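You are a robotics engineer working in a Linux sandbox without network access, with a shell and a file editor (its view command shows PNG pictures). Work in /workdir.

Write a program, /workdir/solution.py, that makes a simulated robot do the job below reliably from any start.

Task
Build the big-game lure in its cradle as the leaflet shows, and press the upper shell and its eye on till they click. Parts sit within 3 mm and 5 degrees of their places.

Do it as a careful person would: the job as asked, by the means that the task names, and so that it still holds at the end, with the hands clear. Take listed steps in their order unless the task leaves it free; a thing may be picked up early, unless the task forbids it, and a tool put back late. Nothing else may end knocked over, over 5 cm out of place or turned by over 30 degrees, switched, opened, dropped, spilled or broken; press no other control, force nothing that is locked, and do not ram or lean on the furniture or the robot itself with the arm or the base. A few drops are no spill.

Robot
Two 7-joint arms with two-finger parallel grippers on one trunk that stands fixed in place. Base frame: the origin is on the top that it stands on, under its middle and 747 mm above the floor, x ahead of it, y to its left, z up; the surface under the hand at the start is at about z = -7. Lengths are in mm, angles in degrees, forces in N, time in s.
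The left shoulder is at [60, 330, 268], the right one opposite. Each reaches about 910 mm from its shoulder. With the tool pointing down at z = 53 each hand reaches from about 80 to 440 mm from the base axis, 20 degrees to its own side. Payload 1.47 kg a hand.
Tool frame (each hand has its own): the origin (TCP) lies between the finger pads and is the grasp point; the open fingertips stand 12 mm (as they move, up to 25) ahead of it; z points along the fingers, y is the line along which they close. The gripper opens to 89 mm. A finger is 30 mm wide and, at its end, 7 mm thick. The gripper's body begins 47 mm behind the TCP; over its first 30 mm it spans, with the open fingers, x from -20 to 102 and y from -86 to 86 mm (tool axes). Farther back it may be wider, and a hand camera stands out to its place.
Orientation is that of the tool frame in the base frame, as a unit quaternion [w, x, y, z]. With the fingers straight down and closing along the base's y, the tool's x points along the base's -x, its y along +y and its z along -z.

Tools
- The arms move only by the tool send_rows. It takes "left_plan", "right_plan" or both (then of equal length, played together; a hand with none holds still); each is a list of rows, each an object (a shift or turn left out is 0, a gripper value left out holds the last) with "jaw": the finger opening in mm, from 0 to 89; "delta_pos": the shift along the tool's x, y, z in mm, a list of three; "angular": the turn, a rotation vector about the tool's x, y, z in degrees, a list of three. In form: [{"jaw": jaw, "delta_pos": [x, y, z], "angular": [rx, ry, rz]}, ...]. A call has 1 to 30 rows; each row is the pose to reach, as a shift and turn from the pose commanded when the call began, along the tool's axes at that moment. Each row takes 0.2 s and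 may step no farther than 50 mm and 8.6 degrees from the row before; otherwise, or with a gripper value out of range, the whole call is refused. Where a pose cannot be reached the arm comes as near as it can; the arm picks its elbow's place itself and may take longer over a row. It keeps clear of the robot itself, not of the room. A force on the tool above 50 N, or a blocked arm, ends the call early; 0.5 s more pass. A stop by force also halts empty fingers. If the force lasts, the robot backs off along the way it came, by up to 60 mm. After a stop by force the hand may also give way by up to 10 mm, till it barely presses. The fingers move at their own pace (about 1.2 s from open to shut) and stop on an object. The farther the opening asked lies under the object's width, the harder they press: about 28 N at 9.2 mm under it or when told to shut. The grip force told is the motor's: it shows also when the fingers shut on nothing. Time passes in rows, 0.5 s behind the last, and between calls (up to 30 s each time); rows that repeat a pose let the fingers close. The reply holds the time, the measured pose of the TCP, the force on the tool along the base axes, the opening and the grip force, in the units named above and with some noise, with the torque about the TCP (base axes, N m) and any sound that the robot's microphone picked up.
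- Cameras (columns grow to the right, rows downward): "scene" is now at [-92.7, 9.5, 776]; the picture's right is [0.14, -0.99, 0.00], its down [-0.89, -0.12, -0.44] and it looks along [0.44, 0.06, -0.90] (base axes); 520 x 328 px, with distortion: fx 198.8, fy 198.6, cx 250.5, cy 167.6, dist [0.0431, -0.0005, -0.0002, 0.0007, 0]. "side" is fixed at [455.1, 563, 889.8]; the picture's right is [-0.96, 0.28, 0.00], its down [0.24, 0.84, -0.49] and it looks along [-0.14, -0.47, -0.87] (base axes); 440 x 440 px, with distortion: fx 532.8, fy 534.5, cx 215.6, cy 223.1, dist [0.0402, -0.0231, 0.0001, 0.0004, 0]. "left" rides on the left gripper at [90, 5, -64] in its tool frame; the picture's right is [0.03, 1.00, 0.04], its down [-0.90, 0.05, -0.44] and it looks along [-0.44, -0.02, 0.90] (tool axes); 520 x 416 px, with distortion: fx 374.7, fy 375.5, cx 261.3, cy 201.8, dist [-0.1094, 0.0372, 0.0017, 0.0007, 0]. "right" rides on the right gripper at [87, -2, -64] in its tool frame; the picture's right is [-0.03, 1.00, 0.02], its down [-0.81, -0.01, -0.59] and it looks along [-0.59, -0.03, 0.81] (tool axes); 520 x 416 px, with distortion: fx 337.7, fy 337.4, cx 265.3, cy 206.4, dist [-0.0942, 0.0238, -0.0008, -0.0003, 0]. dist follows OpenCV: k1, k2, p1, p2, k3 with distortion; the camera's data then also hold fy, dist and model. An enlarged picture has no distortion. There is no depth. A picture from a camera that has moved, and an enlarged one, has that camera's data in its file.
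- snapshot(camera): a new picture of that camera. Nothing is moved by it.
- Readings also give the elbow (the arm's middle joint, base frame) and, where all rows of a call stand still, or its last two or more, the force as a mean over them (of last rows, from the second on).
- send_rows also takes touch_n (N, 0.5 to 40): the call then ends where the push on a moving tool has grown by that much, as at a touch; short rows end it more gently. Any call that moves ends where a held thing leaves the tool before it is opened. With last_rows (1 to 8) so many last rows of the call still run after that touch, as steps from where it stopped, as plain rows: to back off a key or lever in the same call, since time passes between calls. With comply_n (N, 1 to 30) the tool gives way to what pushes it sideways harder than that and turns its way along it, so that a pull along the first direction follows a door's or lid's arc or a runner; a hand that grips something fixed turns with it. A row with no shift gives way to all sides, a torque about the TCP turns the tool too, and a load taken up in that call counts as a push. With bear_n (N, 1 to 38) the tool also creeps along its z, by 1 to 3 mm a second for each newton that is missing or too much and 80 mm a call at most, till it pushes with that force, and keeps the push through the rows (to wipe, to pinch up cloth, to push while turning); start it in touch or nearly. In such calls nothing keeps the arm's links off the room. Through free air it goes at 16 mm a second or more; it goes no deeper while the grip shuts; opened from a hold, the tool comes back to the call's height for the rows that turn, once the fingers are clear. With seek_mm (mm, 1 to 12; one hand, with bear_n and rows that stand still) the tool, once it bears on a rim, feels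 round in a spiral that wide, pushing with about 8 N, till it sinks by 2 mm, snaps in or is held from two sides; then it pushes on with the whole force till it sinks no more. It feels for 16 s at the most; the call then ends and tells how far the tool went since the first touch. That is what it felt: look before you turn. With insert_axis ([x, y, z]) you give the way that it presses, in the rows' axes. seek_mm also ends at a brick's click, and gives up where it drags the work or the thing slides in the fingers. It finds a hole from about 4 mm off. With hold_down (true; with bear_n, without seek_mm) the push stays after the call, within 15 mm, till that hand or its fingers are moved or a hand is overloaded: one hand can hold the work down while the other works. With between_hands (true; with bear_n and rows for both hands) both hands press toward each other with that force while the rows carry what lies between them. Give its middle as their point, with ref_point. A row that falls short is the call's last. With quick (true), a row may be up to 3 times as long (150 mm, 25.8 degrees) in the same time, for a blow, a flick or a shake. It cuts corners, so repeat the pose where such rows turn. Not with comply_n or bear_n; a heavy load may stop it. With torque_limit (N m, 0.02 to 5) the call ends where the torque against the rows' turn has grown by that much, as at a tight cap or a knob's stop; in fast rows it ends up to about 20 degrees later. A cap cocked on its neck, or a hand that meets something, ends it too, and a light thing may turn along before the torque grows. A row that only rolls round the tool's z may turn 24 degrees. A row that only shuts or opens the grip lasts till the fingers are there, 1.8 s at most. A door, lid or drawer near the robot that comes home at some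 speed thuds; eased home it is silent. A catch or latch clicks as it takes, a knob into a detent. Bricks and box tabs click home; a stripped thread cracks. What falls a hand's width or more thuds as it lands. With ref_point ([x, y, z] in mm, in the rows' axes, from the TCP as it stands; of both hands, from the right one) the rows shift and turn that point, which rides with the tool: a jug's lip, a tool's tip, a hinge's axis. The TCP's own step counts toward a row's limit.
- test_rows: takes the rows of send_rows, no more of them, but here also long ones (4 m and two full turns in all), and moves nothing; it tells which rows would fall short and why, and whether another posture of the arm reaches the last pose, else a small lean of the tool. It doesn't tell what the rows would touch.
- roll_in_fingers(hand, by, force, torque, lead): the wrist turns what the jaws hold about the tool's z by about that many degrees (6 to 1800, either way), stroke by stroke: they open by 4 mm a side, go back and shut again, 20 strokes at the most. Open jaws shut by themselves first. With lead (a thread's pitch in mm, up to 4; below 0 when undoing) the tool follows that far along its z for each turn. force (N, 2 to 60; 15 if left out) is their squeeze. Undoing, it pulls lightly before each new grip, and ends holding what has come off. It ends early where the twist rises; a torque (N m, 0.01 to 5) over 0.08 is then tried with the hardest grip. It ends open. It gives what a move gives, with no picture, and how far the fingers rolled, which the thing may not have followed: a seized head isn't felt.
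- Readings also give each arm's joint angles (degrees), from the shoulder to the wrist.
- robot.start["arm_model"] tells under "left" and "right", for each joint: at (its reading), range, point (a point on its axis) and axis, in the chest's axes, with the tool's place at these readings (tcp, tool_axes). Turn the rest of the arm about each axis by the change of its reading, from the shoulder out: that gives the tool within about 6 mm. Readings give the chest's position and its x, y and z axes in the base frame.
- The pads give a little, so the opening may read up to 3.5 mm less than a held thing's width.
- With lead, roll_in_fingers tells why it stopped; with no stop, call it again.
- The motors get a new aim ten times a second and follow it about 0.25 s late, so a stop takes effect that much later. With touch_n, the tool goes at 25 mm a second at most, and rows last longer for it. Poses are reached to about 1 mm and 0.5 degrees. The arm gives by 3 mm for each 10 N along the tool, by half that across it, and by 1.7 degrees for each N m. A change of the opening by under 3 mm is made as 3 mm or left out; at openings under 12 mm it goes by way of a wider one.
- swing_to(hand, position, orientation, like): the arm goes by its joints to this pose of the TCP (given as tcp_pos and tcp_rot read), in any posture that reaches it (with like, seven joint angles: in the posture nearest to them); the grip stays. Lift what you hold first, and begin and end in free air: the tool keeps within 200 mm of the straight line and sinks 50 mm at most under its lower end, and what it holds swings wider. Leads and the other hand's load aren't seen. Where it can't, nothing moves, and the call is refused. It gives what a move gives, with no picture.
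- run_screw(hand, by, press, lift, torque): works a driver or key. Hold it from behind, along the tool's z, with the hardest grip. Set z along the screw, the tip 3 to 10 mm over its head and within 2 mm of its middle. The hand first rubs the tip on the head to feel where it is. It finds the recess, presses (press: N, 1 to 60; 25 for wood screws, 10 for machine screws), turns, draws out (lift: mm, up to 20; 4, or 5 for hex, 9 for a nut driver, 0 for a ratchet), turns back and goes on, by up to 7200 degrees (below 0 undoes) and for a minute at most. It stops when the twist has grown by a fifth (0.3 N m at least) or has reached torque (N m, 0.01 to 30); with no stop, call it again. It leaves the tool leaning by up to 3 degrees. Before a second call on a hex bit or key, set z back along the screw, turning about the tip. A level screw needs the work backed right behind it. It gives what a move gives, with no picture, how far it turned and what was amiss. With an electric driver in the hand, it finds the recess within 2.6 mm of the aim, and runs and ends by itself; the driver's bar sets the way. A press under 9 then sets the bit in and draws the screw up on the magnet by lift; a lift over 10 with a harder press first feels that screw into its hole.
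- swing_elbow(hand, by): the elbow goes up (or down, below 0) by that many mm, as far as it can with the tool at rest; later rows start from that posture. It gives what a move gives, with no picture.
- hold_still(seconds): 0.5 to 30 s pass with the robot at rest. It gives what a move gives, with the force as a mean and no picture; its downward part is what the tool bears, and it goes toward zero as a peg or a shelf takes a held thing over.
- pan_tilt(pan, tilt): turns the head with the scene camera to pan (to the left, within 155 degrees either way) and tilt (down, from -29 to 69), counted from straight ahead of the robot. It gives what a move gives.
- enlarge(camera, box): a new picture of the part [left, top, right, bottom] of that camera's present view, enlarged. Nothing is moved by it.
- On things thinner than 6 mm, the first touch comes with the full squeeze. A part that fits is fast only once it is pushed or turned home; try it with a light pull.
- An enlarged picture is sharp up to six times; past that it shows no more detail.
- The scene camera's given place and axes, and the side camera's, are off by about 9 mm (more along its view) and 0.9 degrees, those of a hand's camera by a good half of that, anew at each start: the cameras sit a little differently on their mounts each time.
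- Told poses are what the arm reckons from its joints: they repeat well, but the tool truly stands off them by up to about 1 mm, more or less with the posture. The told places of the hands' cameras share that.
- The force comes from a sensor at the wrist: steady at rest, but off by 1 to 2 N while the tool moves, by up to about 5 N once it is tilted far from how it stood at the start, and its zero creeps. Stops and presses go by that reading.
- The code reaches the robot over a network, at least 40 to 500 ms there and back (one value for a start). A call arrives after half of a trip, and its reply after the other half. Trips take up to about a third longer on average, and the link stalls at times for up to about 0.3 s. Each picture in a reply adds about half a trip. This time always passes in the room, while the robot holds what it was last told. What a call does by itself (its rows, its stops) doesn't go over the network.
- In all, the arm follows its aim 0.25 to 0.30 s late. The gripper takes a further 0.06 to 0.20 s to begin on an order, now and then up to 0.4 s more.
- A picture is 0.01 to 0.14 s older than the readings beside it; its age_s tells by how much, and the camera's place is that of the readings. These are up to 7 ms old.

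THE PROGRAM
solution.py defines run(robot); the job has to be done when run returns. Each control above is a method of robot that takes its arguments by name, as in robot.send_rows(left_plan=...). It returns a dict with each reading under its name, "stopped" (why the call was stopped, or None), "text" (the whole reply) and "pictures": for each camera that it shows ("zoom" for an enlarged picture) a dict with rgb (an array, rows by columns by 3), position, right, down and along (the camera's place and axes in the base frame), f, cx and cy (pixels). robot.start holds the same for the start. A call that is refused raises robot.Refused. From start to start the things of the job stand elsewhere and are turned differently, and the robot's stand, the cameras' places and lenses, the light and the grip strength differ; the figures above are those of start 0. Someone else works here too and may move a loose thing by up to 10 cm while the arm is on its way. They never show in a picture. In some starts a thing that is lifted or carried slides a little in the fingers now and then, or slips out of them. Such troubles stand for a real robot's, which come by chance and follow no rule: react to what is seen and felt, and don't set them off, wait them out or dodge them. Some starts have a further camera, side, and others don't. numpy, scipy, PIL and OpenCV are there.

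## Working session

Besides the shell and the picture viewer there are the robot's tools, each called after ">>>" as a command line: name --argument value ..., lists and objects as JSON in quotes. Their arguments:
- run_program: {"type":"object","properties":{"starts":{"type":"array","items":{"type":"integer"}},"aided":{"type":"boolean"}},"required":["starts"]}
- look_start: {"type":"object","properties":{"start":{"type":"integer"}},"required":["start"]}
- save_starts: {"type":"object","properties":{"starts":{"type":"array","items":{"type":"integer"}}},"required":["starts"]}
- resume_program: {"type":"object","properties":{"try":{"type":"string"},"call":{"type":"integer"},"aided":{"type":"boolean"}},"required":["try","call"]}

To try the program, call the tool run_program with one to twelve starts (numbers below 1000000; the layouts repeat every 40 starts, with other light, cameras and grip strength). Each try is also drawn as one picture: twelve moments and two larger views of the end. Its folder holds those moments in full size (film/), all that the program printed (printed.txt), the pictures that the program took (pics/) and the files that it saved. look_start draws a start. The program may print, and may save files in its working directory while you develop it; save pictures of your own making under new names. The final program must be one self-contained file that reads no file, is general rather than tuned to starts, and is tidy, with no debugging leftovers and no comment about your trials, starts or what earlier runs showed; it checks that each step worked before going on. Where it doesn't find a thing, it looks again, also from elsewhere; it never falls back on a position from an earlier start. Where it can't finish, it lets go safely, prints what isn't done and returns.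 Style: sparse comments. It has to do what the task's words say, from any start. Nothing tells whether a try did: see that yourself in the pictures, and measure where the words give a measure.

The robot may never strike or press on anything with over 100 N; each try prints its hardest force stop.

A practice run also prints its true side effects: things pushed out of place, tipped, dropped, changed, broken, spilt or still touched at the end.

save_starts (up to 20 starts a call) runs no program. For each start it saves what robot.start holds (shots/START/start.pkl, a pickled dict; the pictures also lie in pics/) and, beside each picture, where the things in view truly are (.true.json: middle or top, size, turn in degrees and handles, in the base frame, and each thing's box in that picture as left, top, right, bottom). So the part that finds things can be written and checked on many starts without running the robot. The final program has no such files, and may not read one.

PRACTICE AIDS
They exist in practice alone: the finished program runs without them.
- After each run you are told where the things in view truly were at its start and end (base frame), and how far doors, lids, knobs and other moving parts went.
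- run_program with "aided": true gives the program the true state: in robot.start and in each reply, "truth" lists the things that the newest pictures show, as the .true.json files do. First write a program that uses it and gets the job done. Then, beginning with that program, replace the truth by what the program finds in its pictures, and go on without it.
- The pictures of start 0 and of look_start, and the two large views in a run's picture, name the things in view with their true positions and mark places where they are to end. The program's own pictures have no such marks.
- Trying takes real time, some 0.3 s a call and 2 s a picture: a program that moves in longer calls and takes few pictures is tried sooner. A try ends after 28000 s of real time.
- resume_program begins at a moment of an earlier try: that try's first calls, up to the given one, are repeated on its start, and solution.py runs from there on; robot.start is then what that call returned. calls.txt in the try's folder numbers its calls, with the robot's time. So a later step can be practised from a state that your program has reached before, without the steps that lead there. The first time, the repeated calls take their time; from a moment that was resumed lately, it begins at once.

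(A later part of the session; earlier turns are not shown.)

```bash
cd /workdir; cat src/a_geo.py
```

```text
"""Builds the big-game lure in its cradle. Lengths in mm, angles in degrees, poses as 4x4 matrices."""
from collections import namedtuple
from contextlib import suppress
from itertools import cycle, islice, product

import cv2
import numpy as np
from scipy.interpolate import CubicSpline
from scipy.spatial import ConvexHull, KDTree
from scipy.spatial.transform import Rotation

UP = np.array([0.0, 0.0, 1.0])
NOTHING = np.zeros((0, 3))


# ---------------------------------------------------------------- poses

def shift(x=0.0, y=0.0, z=0.0):
    pose = np.eye(4)
    pose[:3, 3] = x, y, z
    return pose


def turn(x=0.0, y=0.0, z=0.0):
    pose = np.eye(4)
    pose[:3, :3] = cv2.Rodrigues(np.radians([x, y, z]))[0]
    return pose


def inv(pose):
    return np.linalg.inv(pose)


def apply(pose, points):
    return np.asarray(points, float) @ pose[:3, :3].T + pose[:3, 3]


def norm(v):
    return np.linalg.norm(v, axis=-1)


def unit(v):
    return v / (norm(v)[..., None] + 1e-12)


def wrap(angle):
    return (angle + 180) % 360 - 180


def heading(v):
    return np.degrees(np.arctan2(v[..., 1], v[..., 0]))


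def angle_between(a, b):
    return np.degrees(np.arccos(np.clip((unit(a) * unit(b)).sum(-1), -1, 1)))


def rotvec(pose):
    return Rotation.from_matrix(pose[:3, :3]).as_rotvec(degrees=True)


def nudged(pose, twist, pivot):
    """The pose turned by twist[3:] about the pivot and shifted by twist[:3]."""
    return shift(*(pivot + twist[:3])) @ turn(*twist[3:]) @ shift(*-pivot) @ pose


def round_about(pose, step=10):
    return [pose @ turn(z=yaw) for yaw in range(0, 360, step)]


def levelled(pose):
    return shift(*pose[:3, 3]) @ turn(z=heading(pose[:3, 0]))


def facing_down(yaw, lean=0.0):
    """Tool orientation with the camera on the side of yaw; a positive lean raises the camera."""
    return turn(z=yaw) @ turn(x=180) @ turn(y=lean)


# ---------------------------------------------------------------- shapes, at nominal size

SHELL_HEIGHT = 17.0
SHELL_FLOOR = -14.1
LURE_HALVES = (105.0, 27.75)
CRADLE_HEIGHT = 20.0
CRADLE_TOP = np.array([(-135, -71), (135, 54)])
BOARD_HEIGHT = 9.0
STUD = (80.0, 3.0)
# x, half width and wall thickness along the lure's outline
OUTLINE = [(105, 0, 3.1), (103.7, 4.85, 3.0), (98.9, 10.1, 2.85), (89.5, 15.8, 2.85), (73.9, 21.55, 3.0),
           (53.2, 25.97, 3.15), (28.6, 27.75, 3.15), (-1, 27.15, 3.1), (-35.4, 23.8, 2.85),
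           (-69.9, 17.86, 2.45), (-91.5, 13.3, 2.45), (-100.7, 9.7, 2.85), (-104.1, 5.3, 3.2), (-105, 0, 3.2)]
# height and inset of a shell's wall
DOME = [(0, 0), (6, 0.03), (10, 0.34), (13, 0.96), (15, 2.6), (16.4, 4.2), (17, 6.4)]
# radius, length, chamfer
CYLINDERS = {"weight": (6.5, 26.0, 1.0), "rattle": (8.0, 26.0, 1.2), "hanger": (5.5, 23.5, 1.0)}
# kind, x, y and yaw of the sockets, in the leaflet's order
SOCKETS = [("weight", -50, -7, 0), ("weight", -26, -10.5, 0), ("weight", -2, -12.5, 0),
           ("rattle", 14, 12.5, 0), ("rattle", 44, 10, 0),
           ("hanger", 91, 0, 0), ("hanger", 28, -13.8, -90), ("hanger", -91, 0, 180)]
LIP_SLOT = shift(70.06, -13.15) @ turn(z=-50.2)
ROUND = ("weight", "rattle", "eye")
BRIGHT, DARK = 1, -1


def circle(radius, x=0.0, y=0.0, z=0.0, count=48):
    a = np.linspace(0, 2 * np.pi, count + 1)
    return np.c_[x + radius * np.cos(a), y + radius * np.sin(a), np.full(count + 1, float(z))]


def lathe(profile, x=0.0, y=0.0, count=48):
    return np.concatenate([circle(radius, x, y, z, count)[1:] for radius, z in profile])


def grid(xs, ys, zs):
    return np.array(list(product(xs, ys, zs)), float)


def polyline(corners, pieces=4):
    corners = np.array(corners, float)
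    at = np.linspace(0, len(corners) - 1, pieces * (len(corners) - 1) + 1)
    return np.column_stack([np.interp(at, range(len(corners)), column) for column in corners.T])


def mark(line, half_width=0.0, tone=0, normal=UP):
    """Rows of point, tangent, surface normal (zero for a wire), half width (zero for an edge) and tone."""
    rows = np.zeros((len(line) - 1, 11))
    rows[:, :3], rows[:, 3:6] = (line[1:] + line[:-1]) / 2, unit(line[1:] - line[:-1])
    rows[:, 6:9], rows[:, 9], rows[:, 10] = normal, half_width, tone
    return rows


def ring_mark(radius, x, y, z, count=24, **style):
    return mark(circle(radius / np.cos(np.pi / count), x, y, z, count), **style)


def outline(inset=0.0, z=0.0, count=160):
    """The lure's closed outline and the wall's thickness along it."""
    half = np.array(OUTLINE, float)
    knots = np.r_[half, half[-2::-1] * [1, -1, 1]]
    along = np.r_[0, np.cumsum(norm(np.diff(knots[:, :2], axis=0)))]
    curve = CubicSpline(along, knots, bc_type="periodic")(np.linspace(0, along[-1], count + 1))
    return np.c_[curve[:, :2] * [1 - inset / 100, 1 - inset / 28], np.full(count + 1, float(z))], curve[:, 2]


class Solid:
    """A convex body."""

    def __init__(self, corners):
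        self.corners = corners
        self.planes = np.unique(ConvexHull(corners).equations.round(5), axis=0)

    def blocks(self, eye, points, grow):
        """Whether the body, grown a little, lies between the eye and each point."""
        rate = (points - eye) @ self.planes[:, :3].T + 1e-9
        crossing = (grow - self.planes[:, :3] @ eye - self.planes[:, 3]) / rate
        return np.where(rate < 0, crossing, 0).max(1) < np.where(rate > 0, crossing, 1).min(1)

    def drape(self, line):
        top = self.planes[self.planes[:, 2] > 0.05]
        return np.c_[line, (-(line @ top[:, :2].T + top[:, 3]) / top[:, 2]).min(1)]

    def cloud(self, step):
        spans = [np.linspace(a, b, int((b - a) / step) + 2) for a, b in zip(self.corners.min(0), self.corners.max(0))]
        points = grid(*spans)
        return np.r_[points[(points @ self.planes[:, :3].T + self.planes[:, 3]).max(1) < 0.3], self.corners[::3]]


class Shape:
    """What a part looks like: the outlines of its convex solids and the marks on it."""

    def __init__(self, scale, solids, marks, hollow=False):
        self.solids = [Solid(scale * corners) for corners in solids]
        self.marks = np.concatenate(marks)
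        self.marks[:, [0, 1, 2, 9]] *= scale
        self.wire = self.marks[norm(self.marks[:, 6:9]) == 0]
        self.hollow = hollow
        points = np.concatenate([solid.corners for solid in self.solids])
        self.centre = (points.min(0) + points.max(0)) / 2
        points = np.r_[points, self.marks[:, :3]]
        self.radius = norm(points - self.centre).max()
        self.large = self.radius > 60
        self.step = 3.0 if self.large else 1.2
        self.cloud = np.concatenate([solid.cloud(self.step + 2) for solid in self.solids] + [self.marks[::2, :3]])

    def outline_marks(self, solid, pixels, eye):
        hull = solid.corners[cv2.convexHull(pixels.astype(np.float32), returnPoints=False).ravel()]
        sides = np.roll(hull, -1, axis=0) - hull
        along = np.r_[0, np.cumsum(norm(np.cross(sides, unit(hull - eye))))]
        at = np.interp(np.arange(0.1, along[-1], self.step), along, range(len(along)))
        side = at.astype(int)
        rows = np.zeros((len(at), 11))
        rows[:, :3], rows[:, 3:6] = hull[side] + (at - side)[:, None] * sides[side], unit(sides[side])
        for other in self.solids:
            if other is not solid:
                rows = rows[~other.blocks(eye, 2 * rows[:, :3] - eye, -0.05)]
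        return rows

    def seen_marks(self, pose, view):
        """The marks and outlines that show in the view, in the part's frame."""
        eye = apply(inv(pose), view.eye)
        rows = self.marks.copy()
        sight = unit(eye - rows[:, :3])
        wire = norm(rows[:, 6:9]) == 0
        rows[wire, 6:9] = sight[wire]
        rows = rows[(rows[:, 6:9] * sight).sum(1) > 0.15]
        if not self.hollow:
            for solid in self.solids:
                rows = rows[~solid.blocks(eye, rows[:, :3], -0.1)]
            rows = np.concatenate([rows] + [self.outline_marks(solid, view.project(apply(pose, solid.corners)), eye)
                                            for solid in self.solids])
        return rows


def cradle_shape(scale):
    spots = [(x, side * y) for x, y in ((99.7, 15.3), (-102.6, 14.35)) for side in (-1, 1)]
    pegs = [lathe([(4, 0), (4, 7.3), (1.8, 11.3)], x, y, 24) for x, y in spots]
    return Shape(scale, pegs, [mark(outline(-1.95)[0], 0.7, DARK), ring_mark(6, *STUD, 0)])


def lower_shape(scale):
    edge, wall = outline()
    middle = edge + np.cross(UP, unit(np.gradient(edge, axis=0))) * wall[:, None] / 2
    marks = [mark(middle, (wall[1:] + wall[:-1]) / 4, BRIGHT)]
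    for kind, x, y, _ in SOCKETS:
        top = -5.4 if kind == "hanger" else -3.4
        marks.append(ring_mark(CYLINDERS[kind][0] + 1.25, x, y, top, half_width=0.78, tone=BRIGHT))
    for rib in ([(-4, 2.78, -3), (4, 2.78, -3)], [(-4, -2.78, -3), (4, -2.78, -3)], [(-13, -3, -3), (-13, 3, -3)]):
        marks.append(mark(apply(LIP_SLOT, polyline(rib)), 0.82, BRIGHT))
    marks += [ring_mark(1.2, x, y, 8.15, 6) for x, y in ((-71, 2), (69, 8))]
    return Shape(scale, [np.concatenate([outline(inset, -z, 60)[0] for z, inset in DOME])], marks, hollow=True)


def upper_shape(scale):
    dome = Solid(np.concatenate([outline(inset, z, 120)[0] for z, inset in DOME]))
    lines = [([(56.73, 16.8), (53.54, 2.86), (56.72, -11.23), (62, -18.6)], 0.6),
             ([(60.86, -6.75), (63.1, -14.68), (67, -18.2)], 1.25), ([(88.07, -5.47), (96.63, -3.77)], 0.6)]
    for k in range(-6, 6):
        stripe = np.array([(-0.2, 6.88 if k % 2 else 4.06), (-3.11, 13.53), (1.39, 20.68)]) + [9.59 * k, 0]
        lines.append((stripe if k > -4 else stripe[:2], 1.2))
    marks = [mark(dome.drape(polyline(line)), half_width, DARK) for line, half_width in lines]
    return Shape(scale, [dome.corners], marks + [ring_mark(2.05, *STUD, 20.9, 12)])


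def cylinder_shape(scale, kind):
    radius, length, chamfer = CYLINDERS[kind]
    face = radius - chamfer
    marks = [ring_mark(face, 0, 0, length), ring_mark(face, 0, 0, 0, normal=-UP),
             ring_mark(radius, 0, 0, length - chamfer), ring_mark(radius, 0, 0, chamfer, normal=-UP)]
    if kind == "hanger":
        marks += [ring_mark(4.15, 20.6, 0, length / 2, half_width=0.9, normal=0),
                  mark(polyline([(6, 0, length / 2), (15, 0, length / 2)], 10), 0.9, normal=0)]
    return Shape(scale, [lathe([(face, 0), (radius, chamfer), (radius, length - chamfer), (face, length)])], marks)


def lip_shape(scale):
    profile = [(21.5, 13.6), (24.8, 16.7), (43.5, 16.7), (49.3, 12.2), (52.7, 4)]
    blade = np.concatenate([grid([x], (-1.38, 1.38), (-z, z)) for x, z in profile])
    neck = grid((0, 22.3), (-1.38, 1.38), (-13.6, 13.6))
    marks = []
    for side in (-1, 1):
        marks.append(ring_mark(2.65, 0, 0, 13.6 * side, 16, normal=side * UP)[2:-2])
        marks.append(mark(polyline([(2.4, 1.45 * side, z) for z in (-13, 13)], 12), normal=(0, side, 0)))
        for y in (-1.38, 1.38):
            for start, end, z in ((3, 21.3, 13.6 * side), (25, 43.3, 16.7 * side)):
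                marks.append(mark(polyline([(start, y, z), (end, y, z)], 8), normal=side * UP))
    return Shape(scale, [blade, neck, lathe([(2.65, -13.6), (2.65, 13.6)], count=24)], marks)


def eye_shape(scale):
    body = lathe([(7.2, 0), (7.2, 3.95), (6.9, 5.65), (5.6, 7.0), (3.95, 7.4)])
    return Shape(scale, [body], [ring_mark(3.95, 0, 0, 7.4)] + [ring_mark(r, 0, 0, 0, normal=-UP) for r in (2.8, 7.2)])


def make_shapes(scale):
    shapes = {kind: cylinder_shape(scale, kind) for kind in CYLINDERS}
    shapes.update({"cradle": cradle_shape(scale), "lower shell": lower_shape(scale),
                   "upper shell": upper_shape(scale), "lip": lip_shape(scale), "eye": eye_shape(scale)})
    return shapes


def tip_reach(opening):
    """How far the fingertips stand ahead of the TCP."""
    return np.sqrt(55 ** 2 - (opening / 2 - 9) ** 2) - 30


def finger_boxes(opening):
    """Spans in x, y and z of the fingers, in the tool frame."""
    tip, pad = tip_reach(opening), opening / 2
    boxes = []
    for side in (-1, 1):
        boxes += [[(-15.5, 15.5), sorted((side * pad, side * (pad + 7))), (tip - 42, tip)],
                  [(-9, 9), sorted((side * pad, side * (pad + 13))), (tip - 42, tip - 8)],
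                  [(-15.5, 15.5), sorted((side * (pad + 2), side * (pad + 42))), (-60, tip - 40)]]
    return boxes


def hand_boxes(opening):
    body = [[(-38, 38), (-58, 58), (-150, -45)], [(-62, -30), (-18, 18), (-116, -72)],
            [(30, 114), (-24, 24), (-125, -56)], [(-60, 60), (-60, 60), (-300, -150)]]
    return np.array(finger_boxes(opening) + body, float)


HAND_BOXES = hand_boxes(30)
HAND_CORNERS = np.concatenate([grid(*box) for box in [*hand_boxes(89), *finger_boxes(18)]])


def tool_yaw(pose):
    return heading(pose[:3, 1]) + 90


def lowest(pose, load=NOTHING):
    return apply(pose, np.r_[HAND_CORNERS, load])[:, 2].min()


def hand_gap(pose, opening, points):
    """How far the hand at this pose stays from the points."""
    local = apply(inv(pose), points)
    local = local[(np.abs(local - [26, 0, -132]) < [98, max(70, opening / 2 + 52), 168]).all(1), None]
    boxes = hand_boxes(opening)
    return np.maximum(boxes[..., 0] - local, local - boxes[..., 1]).max(2).min(initial=10.0)
```

```bash
cd /workdir; cat src/d_1room.py src/d_2grips.py
```

```text
# ---------------------------------------------------------------- the room

class Room:
    """The leaflet and the walls, and ways for the hands that keep off them."""
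    FRONT = np.array([-0.89, 0, 0.45])
    STAND = Solid(np.r_[grid((-3, 195), (-230, 230), [0]), grid([132], (-230, 230), [270])])

    def __init__(self, view, table):
        self.leaflet = self.find_leaflet(view, table)
        self.walls = self.find_walls(view, table)

    @staticmethod
    def find_leaflet(view, table):
        """Pose of the middle of the leaflet's lower edge, with x pointing behind it."""
        edges = []
        xs, ys = np.arange(-130, 130, 4.0), np.arange(-560, 480, 10.0)
        for yaw in range(-34, 35, 2):
            frame = shift(500, 0, table) @ turn(z=yaw)
            paper = view.colours(apply(frame, grid(xs, ys, [0])))[:, [0, 2]].min(1).reshape(len(xs), len(ys)).clip(0)
            rise = np.clip(np.log((paper[2:] + 10) / (paper[:-2] + 10)), 0, 0.6)
            score = cv2.blur(rise, (45, 1), borderType=cv2.BORDER_CONSTANT)
            i, j = np.unravel_index(cv2.blur(score, (5, 1)).argmax(), score.shape)
            edges.append((score[i, j], frame @ shift(xs[i + 1], ys[j])))
        return max(edges, key=lambda entry: entry[0])[1]

    @staticmethod
    def find_walls(view, table):
        """Planes along the far and the left edge of the mat, facing out."""
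        flat, points = view.plan(np.array([300, 0, table]), 1000, 6.0)
        hue = (flat[..., 1].clip(0) + 5) / (flat[..., 0].clip(0) + 5) * view.frames(points)
        mat = grown(grown(hue > np.percentile(hue[120:-120, 120:-120], 85) / 1.14, -4), 4)
        corners = cv2.boxPoints(cv2.minAreaRect(points[mat][:, :2].astype(np.float32)))
        normals = unit(corners - np.roll(corners, 1, axis=0))
        normals = normals[normals.argmax(0)]
        return np.c_[normals, np.zeros(2), -(corners @ normals.T).max(0)]

    def leaflet_gap(self, pose, load=NOTHING):
        points = apply(inv(self.leaflet) @ pose, np.r_[HAND_CORNERS, load])
        return np.max([points @ self.FRONT, points[:, 2] - 265, np.abs(points[:, 1]) - 225], axis=0).min()

    def wall_gap(self, tool, points, axes):
        """How far the hand and the joints' housings stay from the walls."""
        halves = axes[3:] * np.array([[45], [0], [25], [0]])
        beyond = [(corners @ self.walls[:, :3].T + self.walls[:, 3]).max()
                  for corners in (np.r_[points[3:] - halves, points[3:] + halves], apply(tool, HAND_CORNERS))]
        return -max(beyond[0] + 55, beyond[1] + 10)

    def is_roomy(self, arm):
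        """Whether the walls are beyond the reach of the arm's elbow."""
        return (self.walls @ np.r_[arm.shoulder, 1]).max() < -430

    def move_by(self, offset):
        self.leaflet = shift(*offset) @ self.leaflet
        self.walls[:, 3] -= np.minimum(self.walls[:, :3] @ offset, 0)

    def cost(self, arm, pose, load=NOTHING):
        """About 0 for an easy pose; from about 20 on it is likely out of reach or too near the leaflet or a wall."""
        joints = arm.posture(pose)
        tool, points, axes = arm.chain(joints)
        span, (twist, bend, roll) = norm(points[5] - arm.shoulder), np.abs(joints[4:])
        excess = [(175 - span) / 18, (span - 590) / 12, (25 - bend) / 8, (bend - 115) / 10, (roll - 150) / 6,
                  (twist - 100) / 20, (abs(joints[0]) - 150) / 6, norm((tool - pose)[:3, 3]) / 8,
                  (25 - arm.column_gap(tool, points, axes)) / 5, (40 - self.wall_gap(tool, points, axes)) / 4,
                  (22 - self.leaflet_gap(pose, load)) / 4]
        return float((np.maximum(excess, 0) ** 2).sum() + (roll / 250) ** 2)

    def clears(self, arm, postures, load, floor):
        """Whether the arm keeps off the walls, the leaflet and the floor, or at least comes no nearer than it is."""
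        chains = [arm.chain(joints) for joints in postures]
        gaps = np.array([(self.wall_gap(*chain) - 18, self.leaflet_gap(chain[0], load) - 18, lowest(chain[0], load) - floor)
                         for chain in chains])
        allowed = np.minimum(np.minimum(gaps[0], gaps[-1] * [0, 1, 1]) - 3, 0)
        return (gaps >= allowed).all()

    def route(self, arm, start, goal, load=NOTHING):
        """Poses from start to goal that keep the wrist in its range and clear of the arm's column and the leaflet."""
        yaws = [tool_yaw(pose) for pose in (start, goal)]
        tilts = [rotvec(inv(facing_down(yaw)) @ pose) for yaw, pose in zip(yaws, (start, goal))]
        first, last = arm.posture(start), arm.posture(goal)
        spin = (last[0] - last[6]) - (first[0] - first[6])
        if start is arm.pose:
            spin += 360 * round((arm.joints[6] - first[6]) / 360)
        spin += wrap(yaws[1] - yaws[0] - spin)
        floor = min(lowest(start, load), lowest(goal, load))
        radius = min(max(norm((pose[:3, 3] - arm.shoulder)[:2]) for pose in (start, goal)) + abs(spin), 250)
        count = int(np.clip(max(norm((goal - start)[:3, 3]) / 60, abs(spin) / 30), 1, 9))
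        poses = []
        for share in np.arange(1, count) / count:
            spot = start[:3, 3] + share * (goal - start)[:3, 3]
            out = (spot - arm.shoulder) * [1, 1, 0]
            pose = shift(*(spot + unit(out) * max(0, radius - norm(out))))
            pose = pose @ facing_down(yaws[0] + share * spin) @ turn(*(tilts[0] + share * (tilts[1] - tilts[0])))
            pose = shift(z=max(0, floor - lowest(pose, load))) @ pose
            outward = (shift(*(unit(out) * more)) @ pose for more in range(0, 150, 15))
            pose = next((pose for pose in outward if arm.column_gap(*arm.chain(arm.posture(pose))) > 40), pose)
            poses.append(shift(*(self.leaflet[:3, :3] @ self.FRONT * max(0, 30 - self.leaflet_gap(pose, load)))) @ pose)
        return poses + [goal]


# ---------------------------------------------------------------- grips

# for a part that goes to a free spot first, release and rest are its poses there as it is let go and afterwards
Grip = namedtuple("Grip", "cost tool width release rest", defaults=(None, None))
Plan = namedtuple("Plan", "cost arm part grip tool goal")


def grip_width(kind, scale):
    widths = {"lower shell": 55.5, "upper shell": 55.5, "lip": 2.76, "eye": 14.4}
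    return scale * (widths.get(kind) or 2 * CYLINDERS[kind][0])


def pinch(x, z, yaw, lean, offset, width):
    """Tool pose in a part's frame, with the fingers' lowest corner at height z and their tips offset from x."""
    corner = 15.5 * abs(np.sin(np.radians(lean)))
    return shift(x, 0, z + corner) @ turn(z=yaw) @ shift(offset) @ facing_down(0, lean) @ shift(z=-tip_reach(width))


def edge_rise(lean, offset):
    """How far above their lowest corner the ends of fingers that pinch so pass the part's middle."""
    return max(0, 15.5 * abs(np.sin(np.radians(lean))) - offset * np.tan(np.radians(lean)))


def upright_grips(kind, scale):
    """Ways to hold a part so that it can be set into its place."""
    leans, offsets, width = (0, -10, 10, -20, 20, -30, 30, 45), [0], grip_width(kind, scale)
    if "shell" in kind:
        heights = (-11, -8, -5.5) if kind == "lower shell" else (1.5, 3.5, 5.5)
        spots = [(abs(x - 15) / 12 + k, x * scale, z, yaw)
                 for x in (15, 0, 30, -15, -30) for k, z in enumerate(heights) for yaw in (0, 180)]
        leans = (0, -10, 10, -20, 20, 30, 42)
    elif kind == "lip":
        spots = [(abs(x - 28) / 8 + (yaw == 0), x * scale, 2.5, yaw) for x in (22, 28, 36, 44) for yaw in (0, 180)]
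    else:
        yaws = range(-180, 180, 15) if kind == "hanger" else [0]
        spots = [(abs(yaw) / 180 + (abs(yaw) > 95), 0, 0.5 if kind == "eye" else 2 - SHELL_FLOOR * scale, yaw) for yaw in yaws]
        offsets = (0, -6, 6, -11, 11)
    grips = []
    for (cost, x, z, yaw), lean, offset in product(spots, leans, offsets):
        if kind == "lower shell":
            z = max(z - edge_rise(lean, offset), 1.5 - SHELL_HEIGHT * scale)
        if len(offsets) == 1 or edge_rise(lean, offset) < 3 and abs(offset) < 14 * np.cos(np.radians(lean)):
            cost += max(lean / 10, -lean / 7) + abs(offset) / 8
            grips.append(Grip(cost, pinch(x, z, yaw, lean, offset, width), width))
    return grips


def righting_grips(part, scale):
    """Ways to hold a fallen part so that it can be turned by a quarter, or so far that it tips on by itself."""
    width = grip_width(part.kind, scale)
    # a foot is a frame in the part: now the ground is depth along its x, afterwards it is the plane z = 0
    feet, depth, stance = [np.eye(4)], width / 2, np.eye(4)
    # the fingers' slant from the foot's z, their height above the ground now and afterwards, the tilt at release
    ways = [(slant, 1, 1.5, 0) for slant in (35, 40, 45)] + [(80, 1, 15 * scale, 11), (90, 1, 15 * scale, 14)]
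    if part.kind == "hanger":
        feet = [turn(z=90), turn(z=-90)]
    elif part.kind == "lip":
        feet = [shift(25.07 * scale, 0, -16.7 * scale) @ turn(z=yaw) for yaw in (90, -90)]
        depth, width, stance = 2 * scale, 55.45 * scale, turn(y=-7)
        ways = [(slant, -0.2, 2, 0) for slant in (30, 35, 40, 45)]
    elif part.kind == "eye" and part.pose[2, 2] < -0.7:
        feet, depth = [shift(depth, 0, 3.7 * scale) @ turn(y=-90)], 3.7 * scale
        ways = [(90, 1.5, 1.5, 1), (90, 1.5, 1.5, 7), (82, 0.7, 1.5, 1), (82, 0.7, 1.5, 8)]
    elif part.kind == "eye":
        ways = [(90, 3, 0, 20), (90, 3.5, -1.5, 40), (100, 3.5, -1.5, 45), (110, 3.5, -1.5, 50)]
    else:
        ways += [(30, 1, 1.5, 0), (52, 1, 1.5, 10), (60, 1, 1.5, 8), (70, 1, 1.5, 8)]
    grips = []
    for foot, (slant, now, afterwards, tilt) in product(feet, ways):
        tips = depth - now - 15.5 * abs(np.cos(np.radians(slant)))
        tool = pinch(tips, afterwards, *((180, -slant) if slant < 55 else (0, slant)), 0, width)
        rest = inv(foot) @ nudged(np.eye(4), np.r_[0, 0, 0, rotvec(stance)], foot[:3, 3])
        grips.append(Grip(tilt / 8, foot @ tool, width, shift(depth) @ turn(y=tilt) @ shift(-depth) @ rest, rest))
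    return grips


def shifting_grips(part):
    """Ways to hold a part that is hard to get at, just to move it to a free spot as it lies."""
    up = likenesses(part)[0][2, :3]
    rest = max([turn(x=90 * k) for k in range(4)] + [turn(y=90), turn(y=-90)], key=lambda pose: pose[2, :3] @ up)
    corners = apply(rest, np.concatenate([solid.corners for solid in part.shape.solids]))
    size = np.ptp(corners, axis=0)
    rest = shift(*-(corners.min(0) + size * [0.5, 0.5, 0])) @ rest
    grips = []
    for yaw, lean, offset in product((0, 180, 90, -90), (0, -20, 20, 40), (0, -7, 7, -12, 12)):
        width, z = size[0 if yaw % 180 else 1], max(size[2] / 8, size[2] - 23)
        apt = width > 10 and not (yaw % 180 and (part.kind == "hanger" or part.kind in ROUND and abs(up[2]) > 0.7))
        if apt and edge_rise(lean, offset) < min(0.3 * size[2], 8) and abs(offset) < 14 * np.cos(np.radians(lean)):
            cost = 15 + abs(lean) / 10 + abs(offset) / 8 + (yaw % 180 > 0)
            grips.append(Grip(cost, inv(rest) @ pinch(0, z, yaw, lean, offset, width), width, rest, rest))
    return grips


def grips_for(part, scale):
    if part.shape.large:
        return upright_grips(part.kind, scale)
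    on_edge = part.kind == "lip" and abs(part.pose[2, 1]) < 0.75
    return ((upright_grips(part.kind, scale) if on_edge or not part.lying else righting_grips(part, scale))
            + shifting_grips(part))


def likenesses(part):
    """Poses of the part that are as good as its own."""
    if abs(part.pose[2, 2]) > 0.7:
        return round_about(part.pose) if part.kind in ROUND else [part.pose]
    pose = part.pose @ turn(z=heading(-part.pose[2])) if part.kind in ROUND else part.pose
    if part.kind == "eye":
        return [pose]
    return [pose, nudged(pose, np.r_[0, 0, 0, 180 * pose[:3, 0]], part.centre)]
```

```bash
cd /workdir; cat src/d_3job.py
```

```text
# ---------------------------------------------------------------- the job

Step = namedtuple("Step", "name kind x y z yaw entry")
# entry: how far above its place a part first meets what guides it
STEPS = ([Step("lower shell", "lower shell", 0, 0, 0, 0, 10.0)]
         + [Step(f"{kind} at {x} mm", kind, x, y, SHELL_FLOOR, yaw, 8.7 if kind == "hanger" else 10.7)
            for kind, x, y, yaw in SOCKETS]
         + [Step("lip", "lip", *apply(LIP_SLOT, [-8.3, 0, 0]), heading(LIP_SLOT[:3, 0]), 13.6),
            Step("upper shell", "upper shell", 0, 0, 0, 0, 13.6), Step("eye", "eye", *STUD, SHELL_HEIGHT, 0, 4.0)])
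SNAP_ON = ("upper shell", "eye")
FREE_SPOTS = [(x, -54, 0) for x in (-110, -70, -25, 115)] + [(x, 38, 0) for x in (-110, -70, 110)]
SPOTS_ON_LURE = [(x, 0, 2 * SHELL_HEIGHT) for x in (0, 30)]
CARRY_HEIGHT = 76.0
# shifts in x and y and turns by which a part is rubbed over the mouth of its guide
RINGS = [(*point[:2], 0) for radius, count in ((0.8, 6), (1.6, 10)) for point in circle(radius, count=count)]
ACROSS = [(0, 0.7 * k, 0) for k in (1, 0, -1, -2, -1, 0, 1, 2, 3)]
TWISTS = [(0, 0, 3 * k) for k in (1, 0, -1, -2, 0, 1, 2, 3, 0, -2, -3)]


def around(centre, radius):
    return circle(radius, *centre, 12)


def rescaled(pose, view, scale):
    """Where a part of nominal size would look as one of that scale does at the pose."""
    return shift(*((pose[:3, 3] - view.eye) * (1 / scale - 1))) @ pose


def cheapest_first(options):
    return [option for _, option in sorted(options, key=lambda entry: entry[0])]


class Bench:
    """What is known of the work place, and the arms' moves and looks in it. One arm works at a time."""

    def __init__(self, robot):
        self.robot = robot
        self.left, self.right = self.arms = Arm(robot, "left"), Arm(robot, "right")
        self.arm = self.room = self.cradle = self.lure = self.held = None
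        self.scale, self.shapes, self.table = 1.0, make_shapes(1.0), -5.0
        self.loose, self.built, self.ground, self.bumps = [], [], NOTHING, NOTHING
        self.tables, self.last_seen, self.variety = {}, {}, cycle((0, 0, 20, -20, 35, -10, -35))

    # what stands where

    def place_of(self, step):
        return shift(*np.multiply((step.x, step.y, step.z), self.scale)) @ turn(z=step.yaw)

    def part(self, kind, pose):
        return Part(kind, self.shapes[kind], pose)

    def in_place(self, step):
        return self.part(step.kind, self.lure @ self.place_of(step))

    def fixed_parts(self):
        return [self.part("cradle", self.cradle)] + [self.in_place(step) for step in self.built]

    def topmost(self):
        """The cradle or shell that the next part goes onto."""
        return [part for part in self.fixed_parts() if part.shape.large][-1]

    def level_at(self, point):
        """About how high a loose part rests there."""
        spot = apply(inv(self.cradle), point)[:2] / self.scale
        if self.built and norm(spot / LURE_HALVES) < 1:
            return self.topmost().centre[2] + SHELL_HEIGHT / 2
        return self.table + (CRADLE_HEIGHT + 3 if ((spot > CRADLE_TOP[0]) & (spot < CRADLE_TOP[1])).all() else 6)

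    def load(self):
        """Points of the held part, in the tool frame."""
        return self.held.cloud()[::7] if self.held else NOTHING

    def raised(self, pose, load=NOTHING):
        return shift(z=max(0, self.table + CARRY_HEIGHT - lowest(pose, load))) @ pose

    # moving

    def try_swings(self, route):
        """Goes along the route by the joints, in as few swings as keep clear; tells whether it could."""
        arm, joints, stops = self.arm, self.arm.joints, []
        while route:
            ways = ((k, np.linspace(joints, arm.posture(route[k]), 25)) for k in reversed(range(min(len(route), 5))))
            k = next((k for k, way in ways if self.room.clears(arm, way, self.load(), self.table + 68)), None)
            if k is None:
                log('no swing')
                return False
            stops.append(route[k])
            joints, route = arm.posture(route[k]), route[k + 1:]
        return all(arm.swing(pose) for pose in stops)

    def try_move(self, goal, jaw=None):
        """Goes through free air, by rows where the elbow stays up and clear, else by swings; tells whether it could."""
        arm, start, load = self.arm, self.arm.pose, self.load()
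        route = self.room.route(arm, start, goal, load)
        postures = arm.track(route)
        foreseeable = np.abs(postures[:, 2]).max() < 65
        by_rows = ((foreseeable or self.room.is_roomy(arm)) and self.room.clears(arm, postures, load, self.table)
                   and arm.can_follow(route))
        drift_allowed = np.clip(self.room.wall_gap(*arm.chain(postures[-1])) / 3, 10, 60)
        if not (by_rows and foreseeable and arm.elbow_drift(postures[-1]) < drift_allowed) and self.try_swings(route):
            if jaw is not None:
                arm.set_jaw(jaw)
            return True
        if not by_rows or arm.pose is not start:
            log('no move', goal, by_rows)
            return False
        arm.follow(route, 25 if self.held else 40, jaw)
        return True

    def aloft(self, bearings):
        """Easy poses high over the work, toward the bearings; the best come first."""
        options = []
        for (k, bearing), radius in product(enumerate(bearings), (250, 310, 370, 430)):
            pose = shift(*self.arm.shoulder[:2]) @ turn(z=bearing) @ shift(radius, 0, 305) @ facing_down(0)
            options.append((2.5 * k + radius / 40 + self.room.cost(self.arm, pose, self.load()), pose))
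        return cheapest_first(options)[:8]

    def move(self, *goals, jaw=None):
        """Goes to the first of the goals to which there is a way, if need be by way of a pose high up."""
        def reach(poses):
            return any(self.try_move(pose, jaw) for pose in poses)

        if not (reach(goals) or any(reach(self.aloft([self.arm.bearing(end)])) and reach(goals)
                                    for end in (self.arm.pose, goals[0]))):
            raise Trouble(f"the {self.arm.side} arm finds no way")

    def park(self):
        arm, outward = self.arm, 1 if self.arm is self.left else -1
        bearing = 0.0 if arm is self.left else -25.0
        if self.cradle is not None:
            bearing = outward * max(outward * bearing, outward * arm.bearing(self.cradle) + (70 if arm is self.left else 85))
        self.move(*self.aloft(bearing - outward * np.arange(0, 40, 10)))

    def arm_for(self, spot):
        return min(self.arms, key=lambda arm: norm(arm.shoulder[:2] - spot[:2]) - 60 * (arm is self.arm))

    def use(self, arm):
        if self.arm not in (None, arm):
            self.park()
        self.arm = arm
        if arm in self.tables:
            lift = shift(z=self.tables[arm] - self.table)
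            self.table, self.cradle, self.lure = self.tables[arm], lift @ self.cradle, lift @ self.lure

    def touch(self, spot, doubt):
        """Sets the shut fingertips on the spot; gives the height at which they meet it."""
        arm, options = self.arm, []
        for yaw in (0, 30, -30, 60, -60, 120, -120, 180):
            pose = shift(*spot) @ shift(z=tip_reach(0)) @ facing_down(tool_yaw(arm.pose) + yaw)
            options.append((round(max(self.room.cost(arm, pose), self.room.cost(arm, self.raised(pose)))), pose))
        tool = cheapest_first(options)[0]
        self.move(self.raised(tool), jaw=0)
        arm.set_jaw(0)
        if arm.follow([shift(z=doubt) @ tool], 3, touch_n=6) or not arm.follow([shift(z=-doubt) @ tool], 0.6, touch_n=4):
            raise Trouble("the fingertips did not meet the work where it was seen")
        return arm.pose[2, 3] - tip_reach(0)

    # looking

    def look(self, points, tiles=1):
        view = self.arm.look(points, tiles)
        view.blockers.append((Room.STAND, self.room.leaflet))
        return view

    def look_from(self, points, distance, yaws, lean=0.0, tiles=1):
        """Goes to a pose that has the camera about at that distance, lean and one of the yaws, and looks."""
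        options = []
        for yaw, more_yaw, more_lean, farther in product(yaws, (0, -20, 20, -50, 50), (0, -12, 12, 24), (0, -30, 50)):
            pose = self.arm.aimed(points.mean(0), distance + farther, yaw + more_yaw, lean + more_lean)
            pose = self.raised(pose, self.load())
            liking = abs(more_yaw) / 15 + abs(more_lean) / 10 + abs(farther) / 40
            options.append((liking + self.room.cost(self.arm, pose, self.load()), pose))
        poses = cheapest_first(option for option in options if option[0] < 30)
        if any(self.try_move(pose, None if self.held or distance < 185 else 89) for pose in poses[:4] + poses[4:60:7]):
            return self.look(points, tiles)
        raise Trouble(f"the {self.arm.side} arm finds no place to look from")

    def scene_view(self, points):
        lens = self.robot.snapshot(camera="scene")["pictures"]["scene"]
        return View(enlarged(self.robot, "scene", lens, camera_pose(lens), points, 2))

    def find_room(self):
        self.robot.pan_tilt(pan=0, tilt=60)
        self.room = Room(self.scene_view(around([300, 0, 0], 1100)), self.table)
        log('room', self.room.leaflet, self.room.walls.ravel(), self.room.walls @ [60, 330, 0, 1])

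    def clear_view(self):
        """Takes both hands up, over the leaflet's height, and aside."""
        self.find_room()
        for self.arm in self.arms:
            self.try_move(shift(z=max(0, 315 - self.arm.pose[2, 3])) @ self.arm.pose)
        for self.arm in self.arms:
            with suppress(Trouble):
                self.park()
        self.find_room()
        for self.arm in self.arms:
            self.park()

    def find_cradle(self):
        shape = self.shapes["cradle"]
        for pan, y in ((0, 0), (-20, -250), (20, 250)):
            self.robot.pan_tilt(pan=pan, tilt=60)
            view = self.scene_view(grid((40, 640), (y - 450, y + 420), [0]))
            middle, poses = shift(250, y - 50, self.table + CRADLE_HEIGHT), []
            for size in (0.93, 0.965, 1, 1.035, 1.07):
                poses += match(shape, round_about(rescaled(middle, view, size), 2), view, 240, 2.2, keep=2)
            pose, share = best_fit(shape, poses, [view], [20, 20, 20, 0.7, 0.7, 3], reaches=(8, 6, 4, 3, 2, 1.5))
            log('scene', share, view=view)
            if share > 0.6:
                self.cradle = shift(*view.on_level(pose[:3, 3] - view.eye, middle[2, 3])) @ turn(z=heading(pose[:3, 0]))
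                return
        raise Trouble("the cradle is not to be seen")

    def calibrate(self, arm):
        """Finds the hand camera's true place, the cradle and the lure's size from several views of the cradle."""
        self.use(arm)
        shape, sightings, first = self.shapes["cradle"], [], self.cradle
        scale_sigma = 0.001 if self.tables else 0.05
        for roll, lean, distance in ((0, 5, 280), (60, -12, 200), (135, 20, 400), (115, -10, 200), (-70, 30, 190),
                                     (-130, -5, 330), (-30, 0, 240), (30, 20, 350), (90, 5, 260), (-90, 5, 230)):
            try:
                view = self.look_from(apply(self.cradle, grid((-135, 135), (-50, 50), [0])), distance,
                                      [arm.bearing(self.cradle) + roll], lean)
            except Trouble:
                continue
            poses = [rescaled(self.cradle, view, size) @ turn(z=yaw)
                     for size in (1, 0.94, 0.97, 1.03, 1.06) for yaw in (-2, -1, 0, 1, 2)]
            pose, share = best_fit(shape, match(shape, poses, view, 45, 1.2), [view], [10, 10, 10, 0.7, 0.7, 3],
                                   reaches=(4, 3, 2, 1.2, 0.8, 0.6))
            log('cal', roll, share, when=share < 0.8)
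            if share > 0.55:
                sightings.append((view, pose))
                _, self.cradle, _, slack = solve_mount(shape, sightings, scale_sigma)
            if share <= 0.55 or slack > 1.5:
                self.find_work()
                sightings = []
            if len(sightings) == 6:
                break
        if len(sightings) < 4:
            raise Trouble(f"the {arm.side} camera's views of the cradle disagree")
        error, self.cradle, size, slack = solve_mount(shape, sightings, scale_sigma, self.touch(self.cradle[:3, 3], 8))
        log('calibrated', error, self.cradle, size * self.scale, slack)
        if not self.tables and norm((self.cradle - first)[:2, 3]) < 40:
            self.room.move_by((self.cradle - first)[:3, 3])
        arm.mount_error = error
        self.scale *= size
        self.shapes = make_shapes(self.scale)
        self.table = self.tables[arm] = self.cradle[2, 3] - CRADLE_HEIGHT * self.scale
        self.lure = self.cradle @ shift(z=SHELL_HEIGHT * self.scale)
        arm.follow([self.raised(arm.pose)])

    def shift_work(self, pose):
        change = pose @ inv(self.topmost().pose)
        if not self.built or norm((change @ self.cradle - self.cradle)[:3, 3]) > 4:
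            self.cradle = change @ self.cradle
        if self.lure is not None:
            self.lure = change @ self.lure

    def find_work(self):
        """Looks for the cradle with what is built in it, which is not where it was."""
        top = self.topmost()
        for roll in (0, 70, -70):
            view = self.look_from(around(top.centre, 230), 380, [self.arm.bearing(top.pose) + roll], 10, 2)
            held = [self.part(self.held.kind, view.tool @ self.held.pose)] if self.held else []
            poses = [found for size in ((1,) if self.tables else (1, 0.94, 0.97, 1.03, 1.06)) for found in match(
                top.shape, round_about(rescaled(top.pose, view, size), 2), view, 160, 1.8, keep=2)]
            pose, share = best_fit(top.shape, poses, [view], [10, 10, 5, 0.3, 0.3, 3], reaches=(4, 3, 2, 1, 0.6),
                                   blockers=solids_of(held, True))
            log('find_work', share, view=view)
            if share > 0.55:
                spot = view.on_level(pose[:3, 3] - view.eye, top.pose[2, 3])
                return self.shift_work(shift(*spot) @ turn(z=heading(pose[:3, 0])))
        raise Trouble(f"the {top.kind} is not to be seen")

    def sight_work(self, view, others=()):
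        """Corrects the lure's pose by the view; tells whether it was there."""
        top = self.topmost()
        inside = [part for part in self.fixed_parts()[1:] if part.kind != top.kind]
        blockers = solids_of([*inside, *others], True)
        poses = [top.pose] + match(top.shape, [top.pose @ turn(z=yaw) for yaw in (0, -1, 1)], view, 6, 0.7, 1, blockers)
        pose, share = best_fit(top.shape, poses, [view], [2, 2, 1, 0.2, 0.2, 1], blockers=blockers)
        log('work', share, inv(top.pose) @ pose, view=view, parts=[top, *inside, *others], scale=self.scale)
        if share > 0.45:
            self.shift_work(levelled(pose))
        return share > 0.45

    def take_stock(self, view, found):
        """Joins the parts found in the view with those known; of each thing the best reading stays."""
        known = list(self.loose)
        for part in known:
            blockers = solids_of([other for other in known if not coincide(part, other, view)], True)
            found[part] = 0.5
            if view.shows(part.cloud()[::9], blockers).mean() > 0.8:
                pose, found[part] = relocate(part, [view], blockers)
                part.pose = pose if found[part] > 0.62 else part.pose
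        self.loose = []
        for part in sorted(found, key=found.get, reverse=True):
            if found[part] < 0.45:
                self.last_seen[part.kind] = part.centre
            elif not any(coincide(part, other, view) for other in self.loose):
                self.loose.append(part)

    def survey(self, spot, yaw, kinds, thorough):
        self.use(self.arm_for(spot))
        view = self.look_from(around([*spot, self.table], 260), 380, [yaw], tiles=3)
        log('survey', spot, yaw, view=view, scale=self.scale, table=self.table, side=self.arm.side, leaflet=self.room.leaflet, parts=self.fixed_parts())
        if "shell" in kinds[0]:
            found = [find_shell(kind, self.shapes[kind], view, self.table + 7) for kind in self.lacking(kinds)]
            self.take_stock(view, {part: share for part, share in found if share > 0.6})
        else:
            known = [part for part in self.loose if part.shape.large] + self.fixed_parts()
            shapes = {step.kind: self.shapes[step.kind] for step in STEPS if step not in self.built}
            lost = self.lacking(kinds) if thorough else []
            self.take_stock(view, find_fittings(shapes, view, self.table, self.level_at, known, lost))
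        self.ground = np.r_[self.ground[~view.shows(self.ground)], raised_ground(view, self.table, self.loose)]
        log('loose', [(p.kind[:3] + 'L' * p.lying.item(), *p.centre.round().astype(int).tolist()) for p in self.loose])

    def forget(self, part):
        self.loose.remove(part)
        self.last_seen[part.kind] = part.centre

    def lacking(self, kinds):
        todo = [step.kind for step in STEPS if step not in self.built]
        return [kind for kind in kinds if todo.count(kind) > sum(part.kind == kind for part in self.loose)]

    def search(self, kinds, fewest=0, most=12):
        """Looks, from one place after another, till the parts of these kinds that are still needed are found."""
        x, y = self.cradle[:2, 3]
        side = 1 if "shell" in kinds[0] else -1
        beside = (x + 10, y + 275 * side)
        spots = [(beside, 0), (beside, 75), (beside, -75), ((x, y), 0), ((x + 100, y + 380 * side), 0),
                 ((x - 70, y + 400 * side), 0), ((x - 70, y), 60), ((x, y - 275 * side), 0), ((x + 130, y + 150 * side), 0)]
        if kinds[0] in self.last_seen:
            near = self.last_seen[kinds[0]][:2]
            spots = [(near, 0), (near, 90), spots[0], (near, -90)] + spots[1:]
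        for count, (spot, yaw) in enumerate(spots[:most]):
            one_will_do = count > 1 and len(kinds) == 1 and any(part.kind in kinds for part in self.loose)
            if count >= fewest and (one_will_do or not self.lacking(kinds)):
                return
            with suppress(Trouble):
                self.survey(np.array(spot), yaw + next(self.variety), kinds, count > 0 or kinds[0] in self.last_seen)
```

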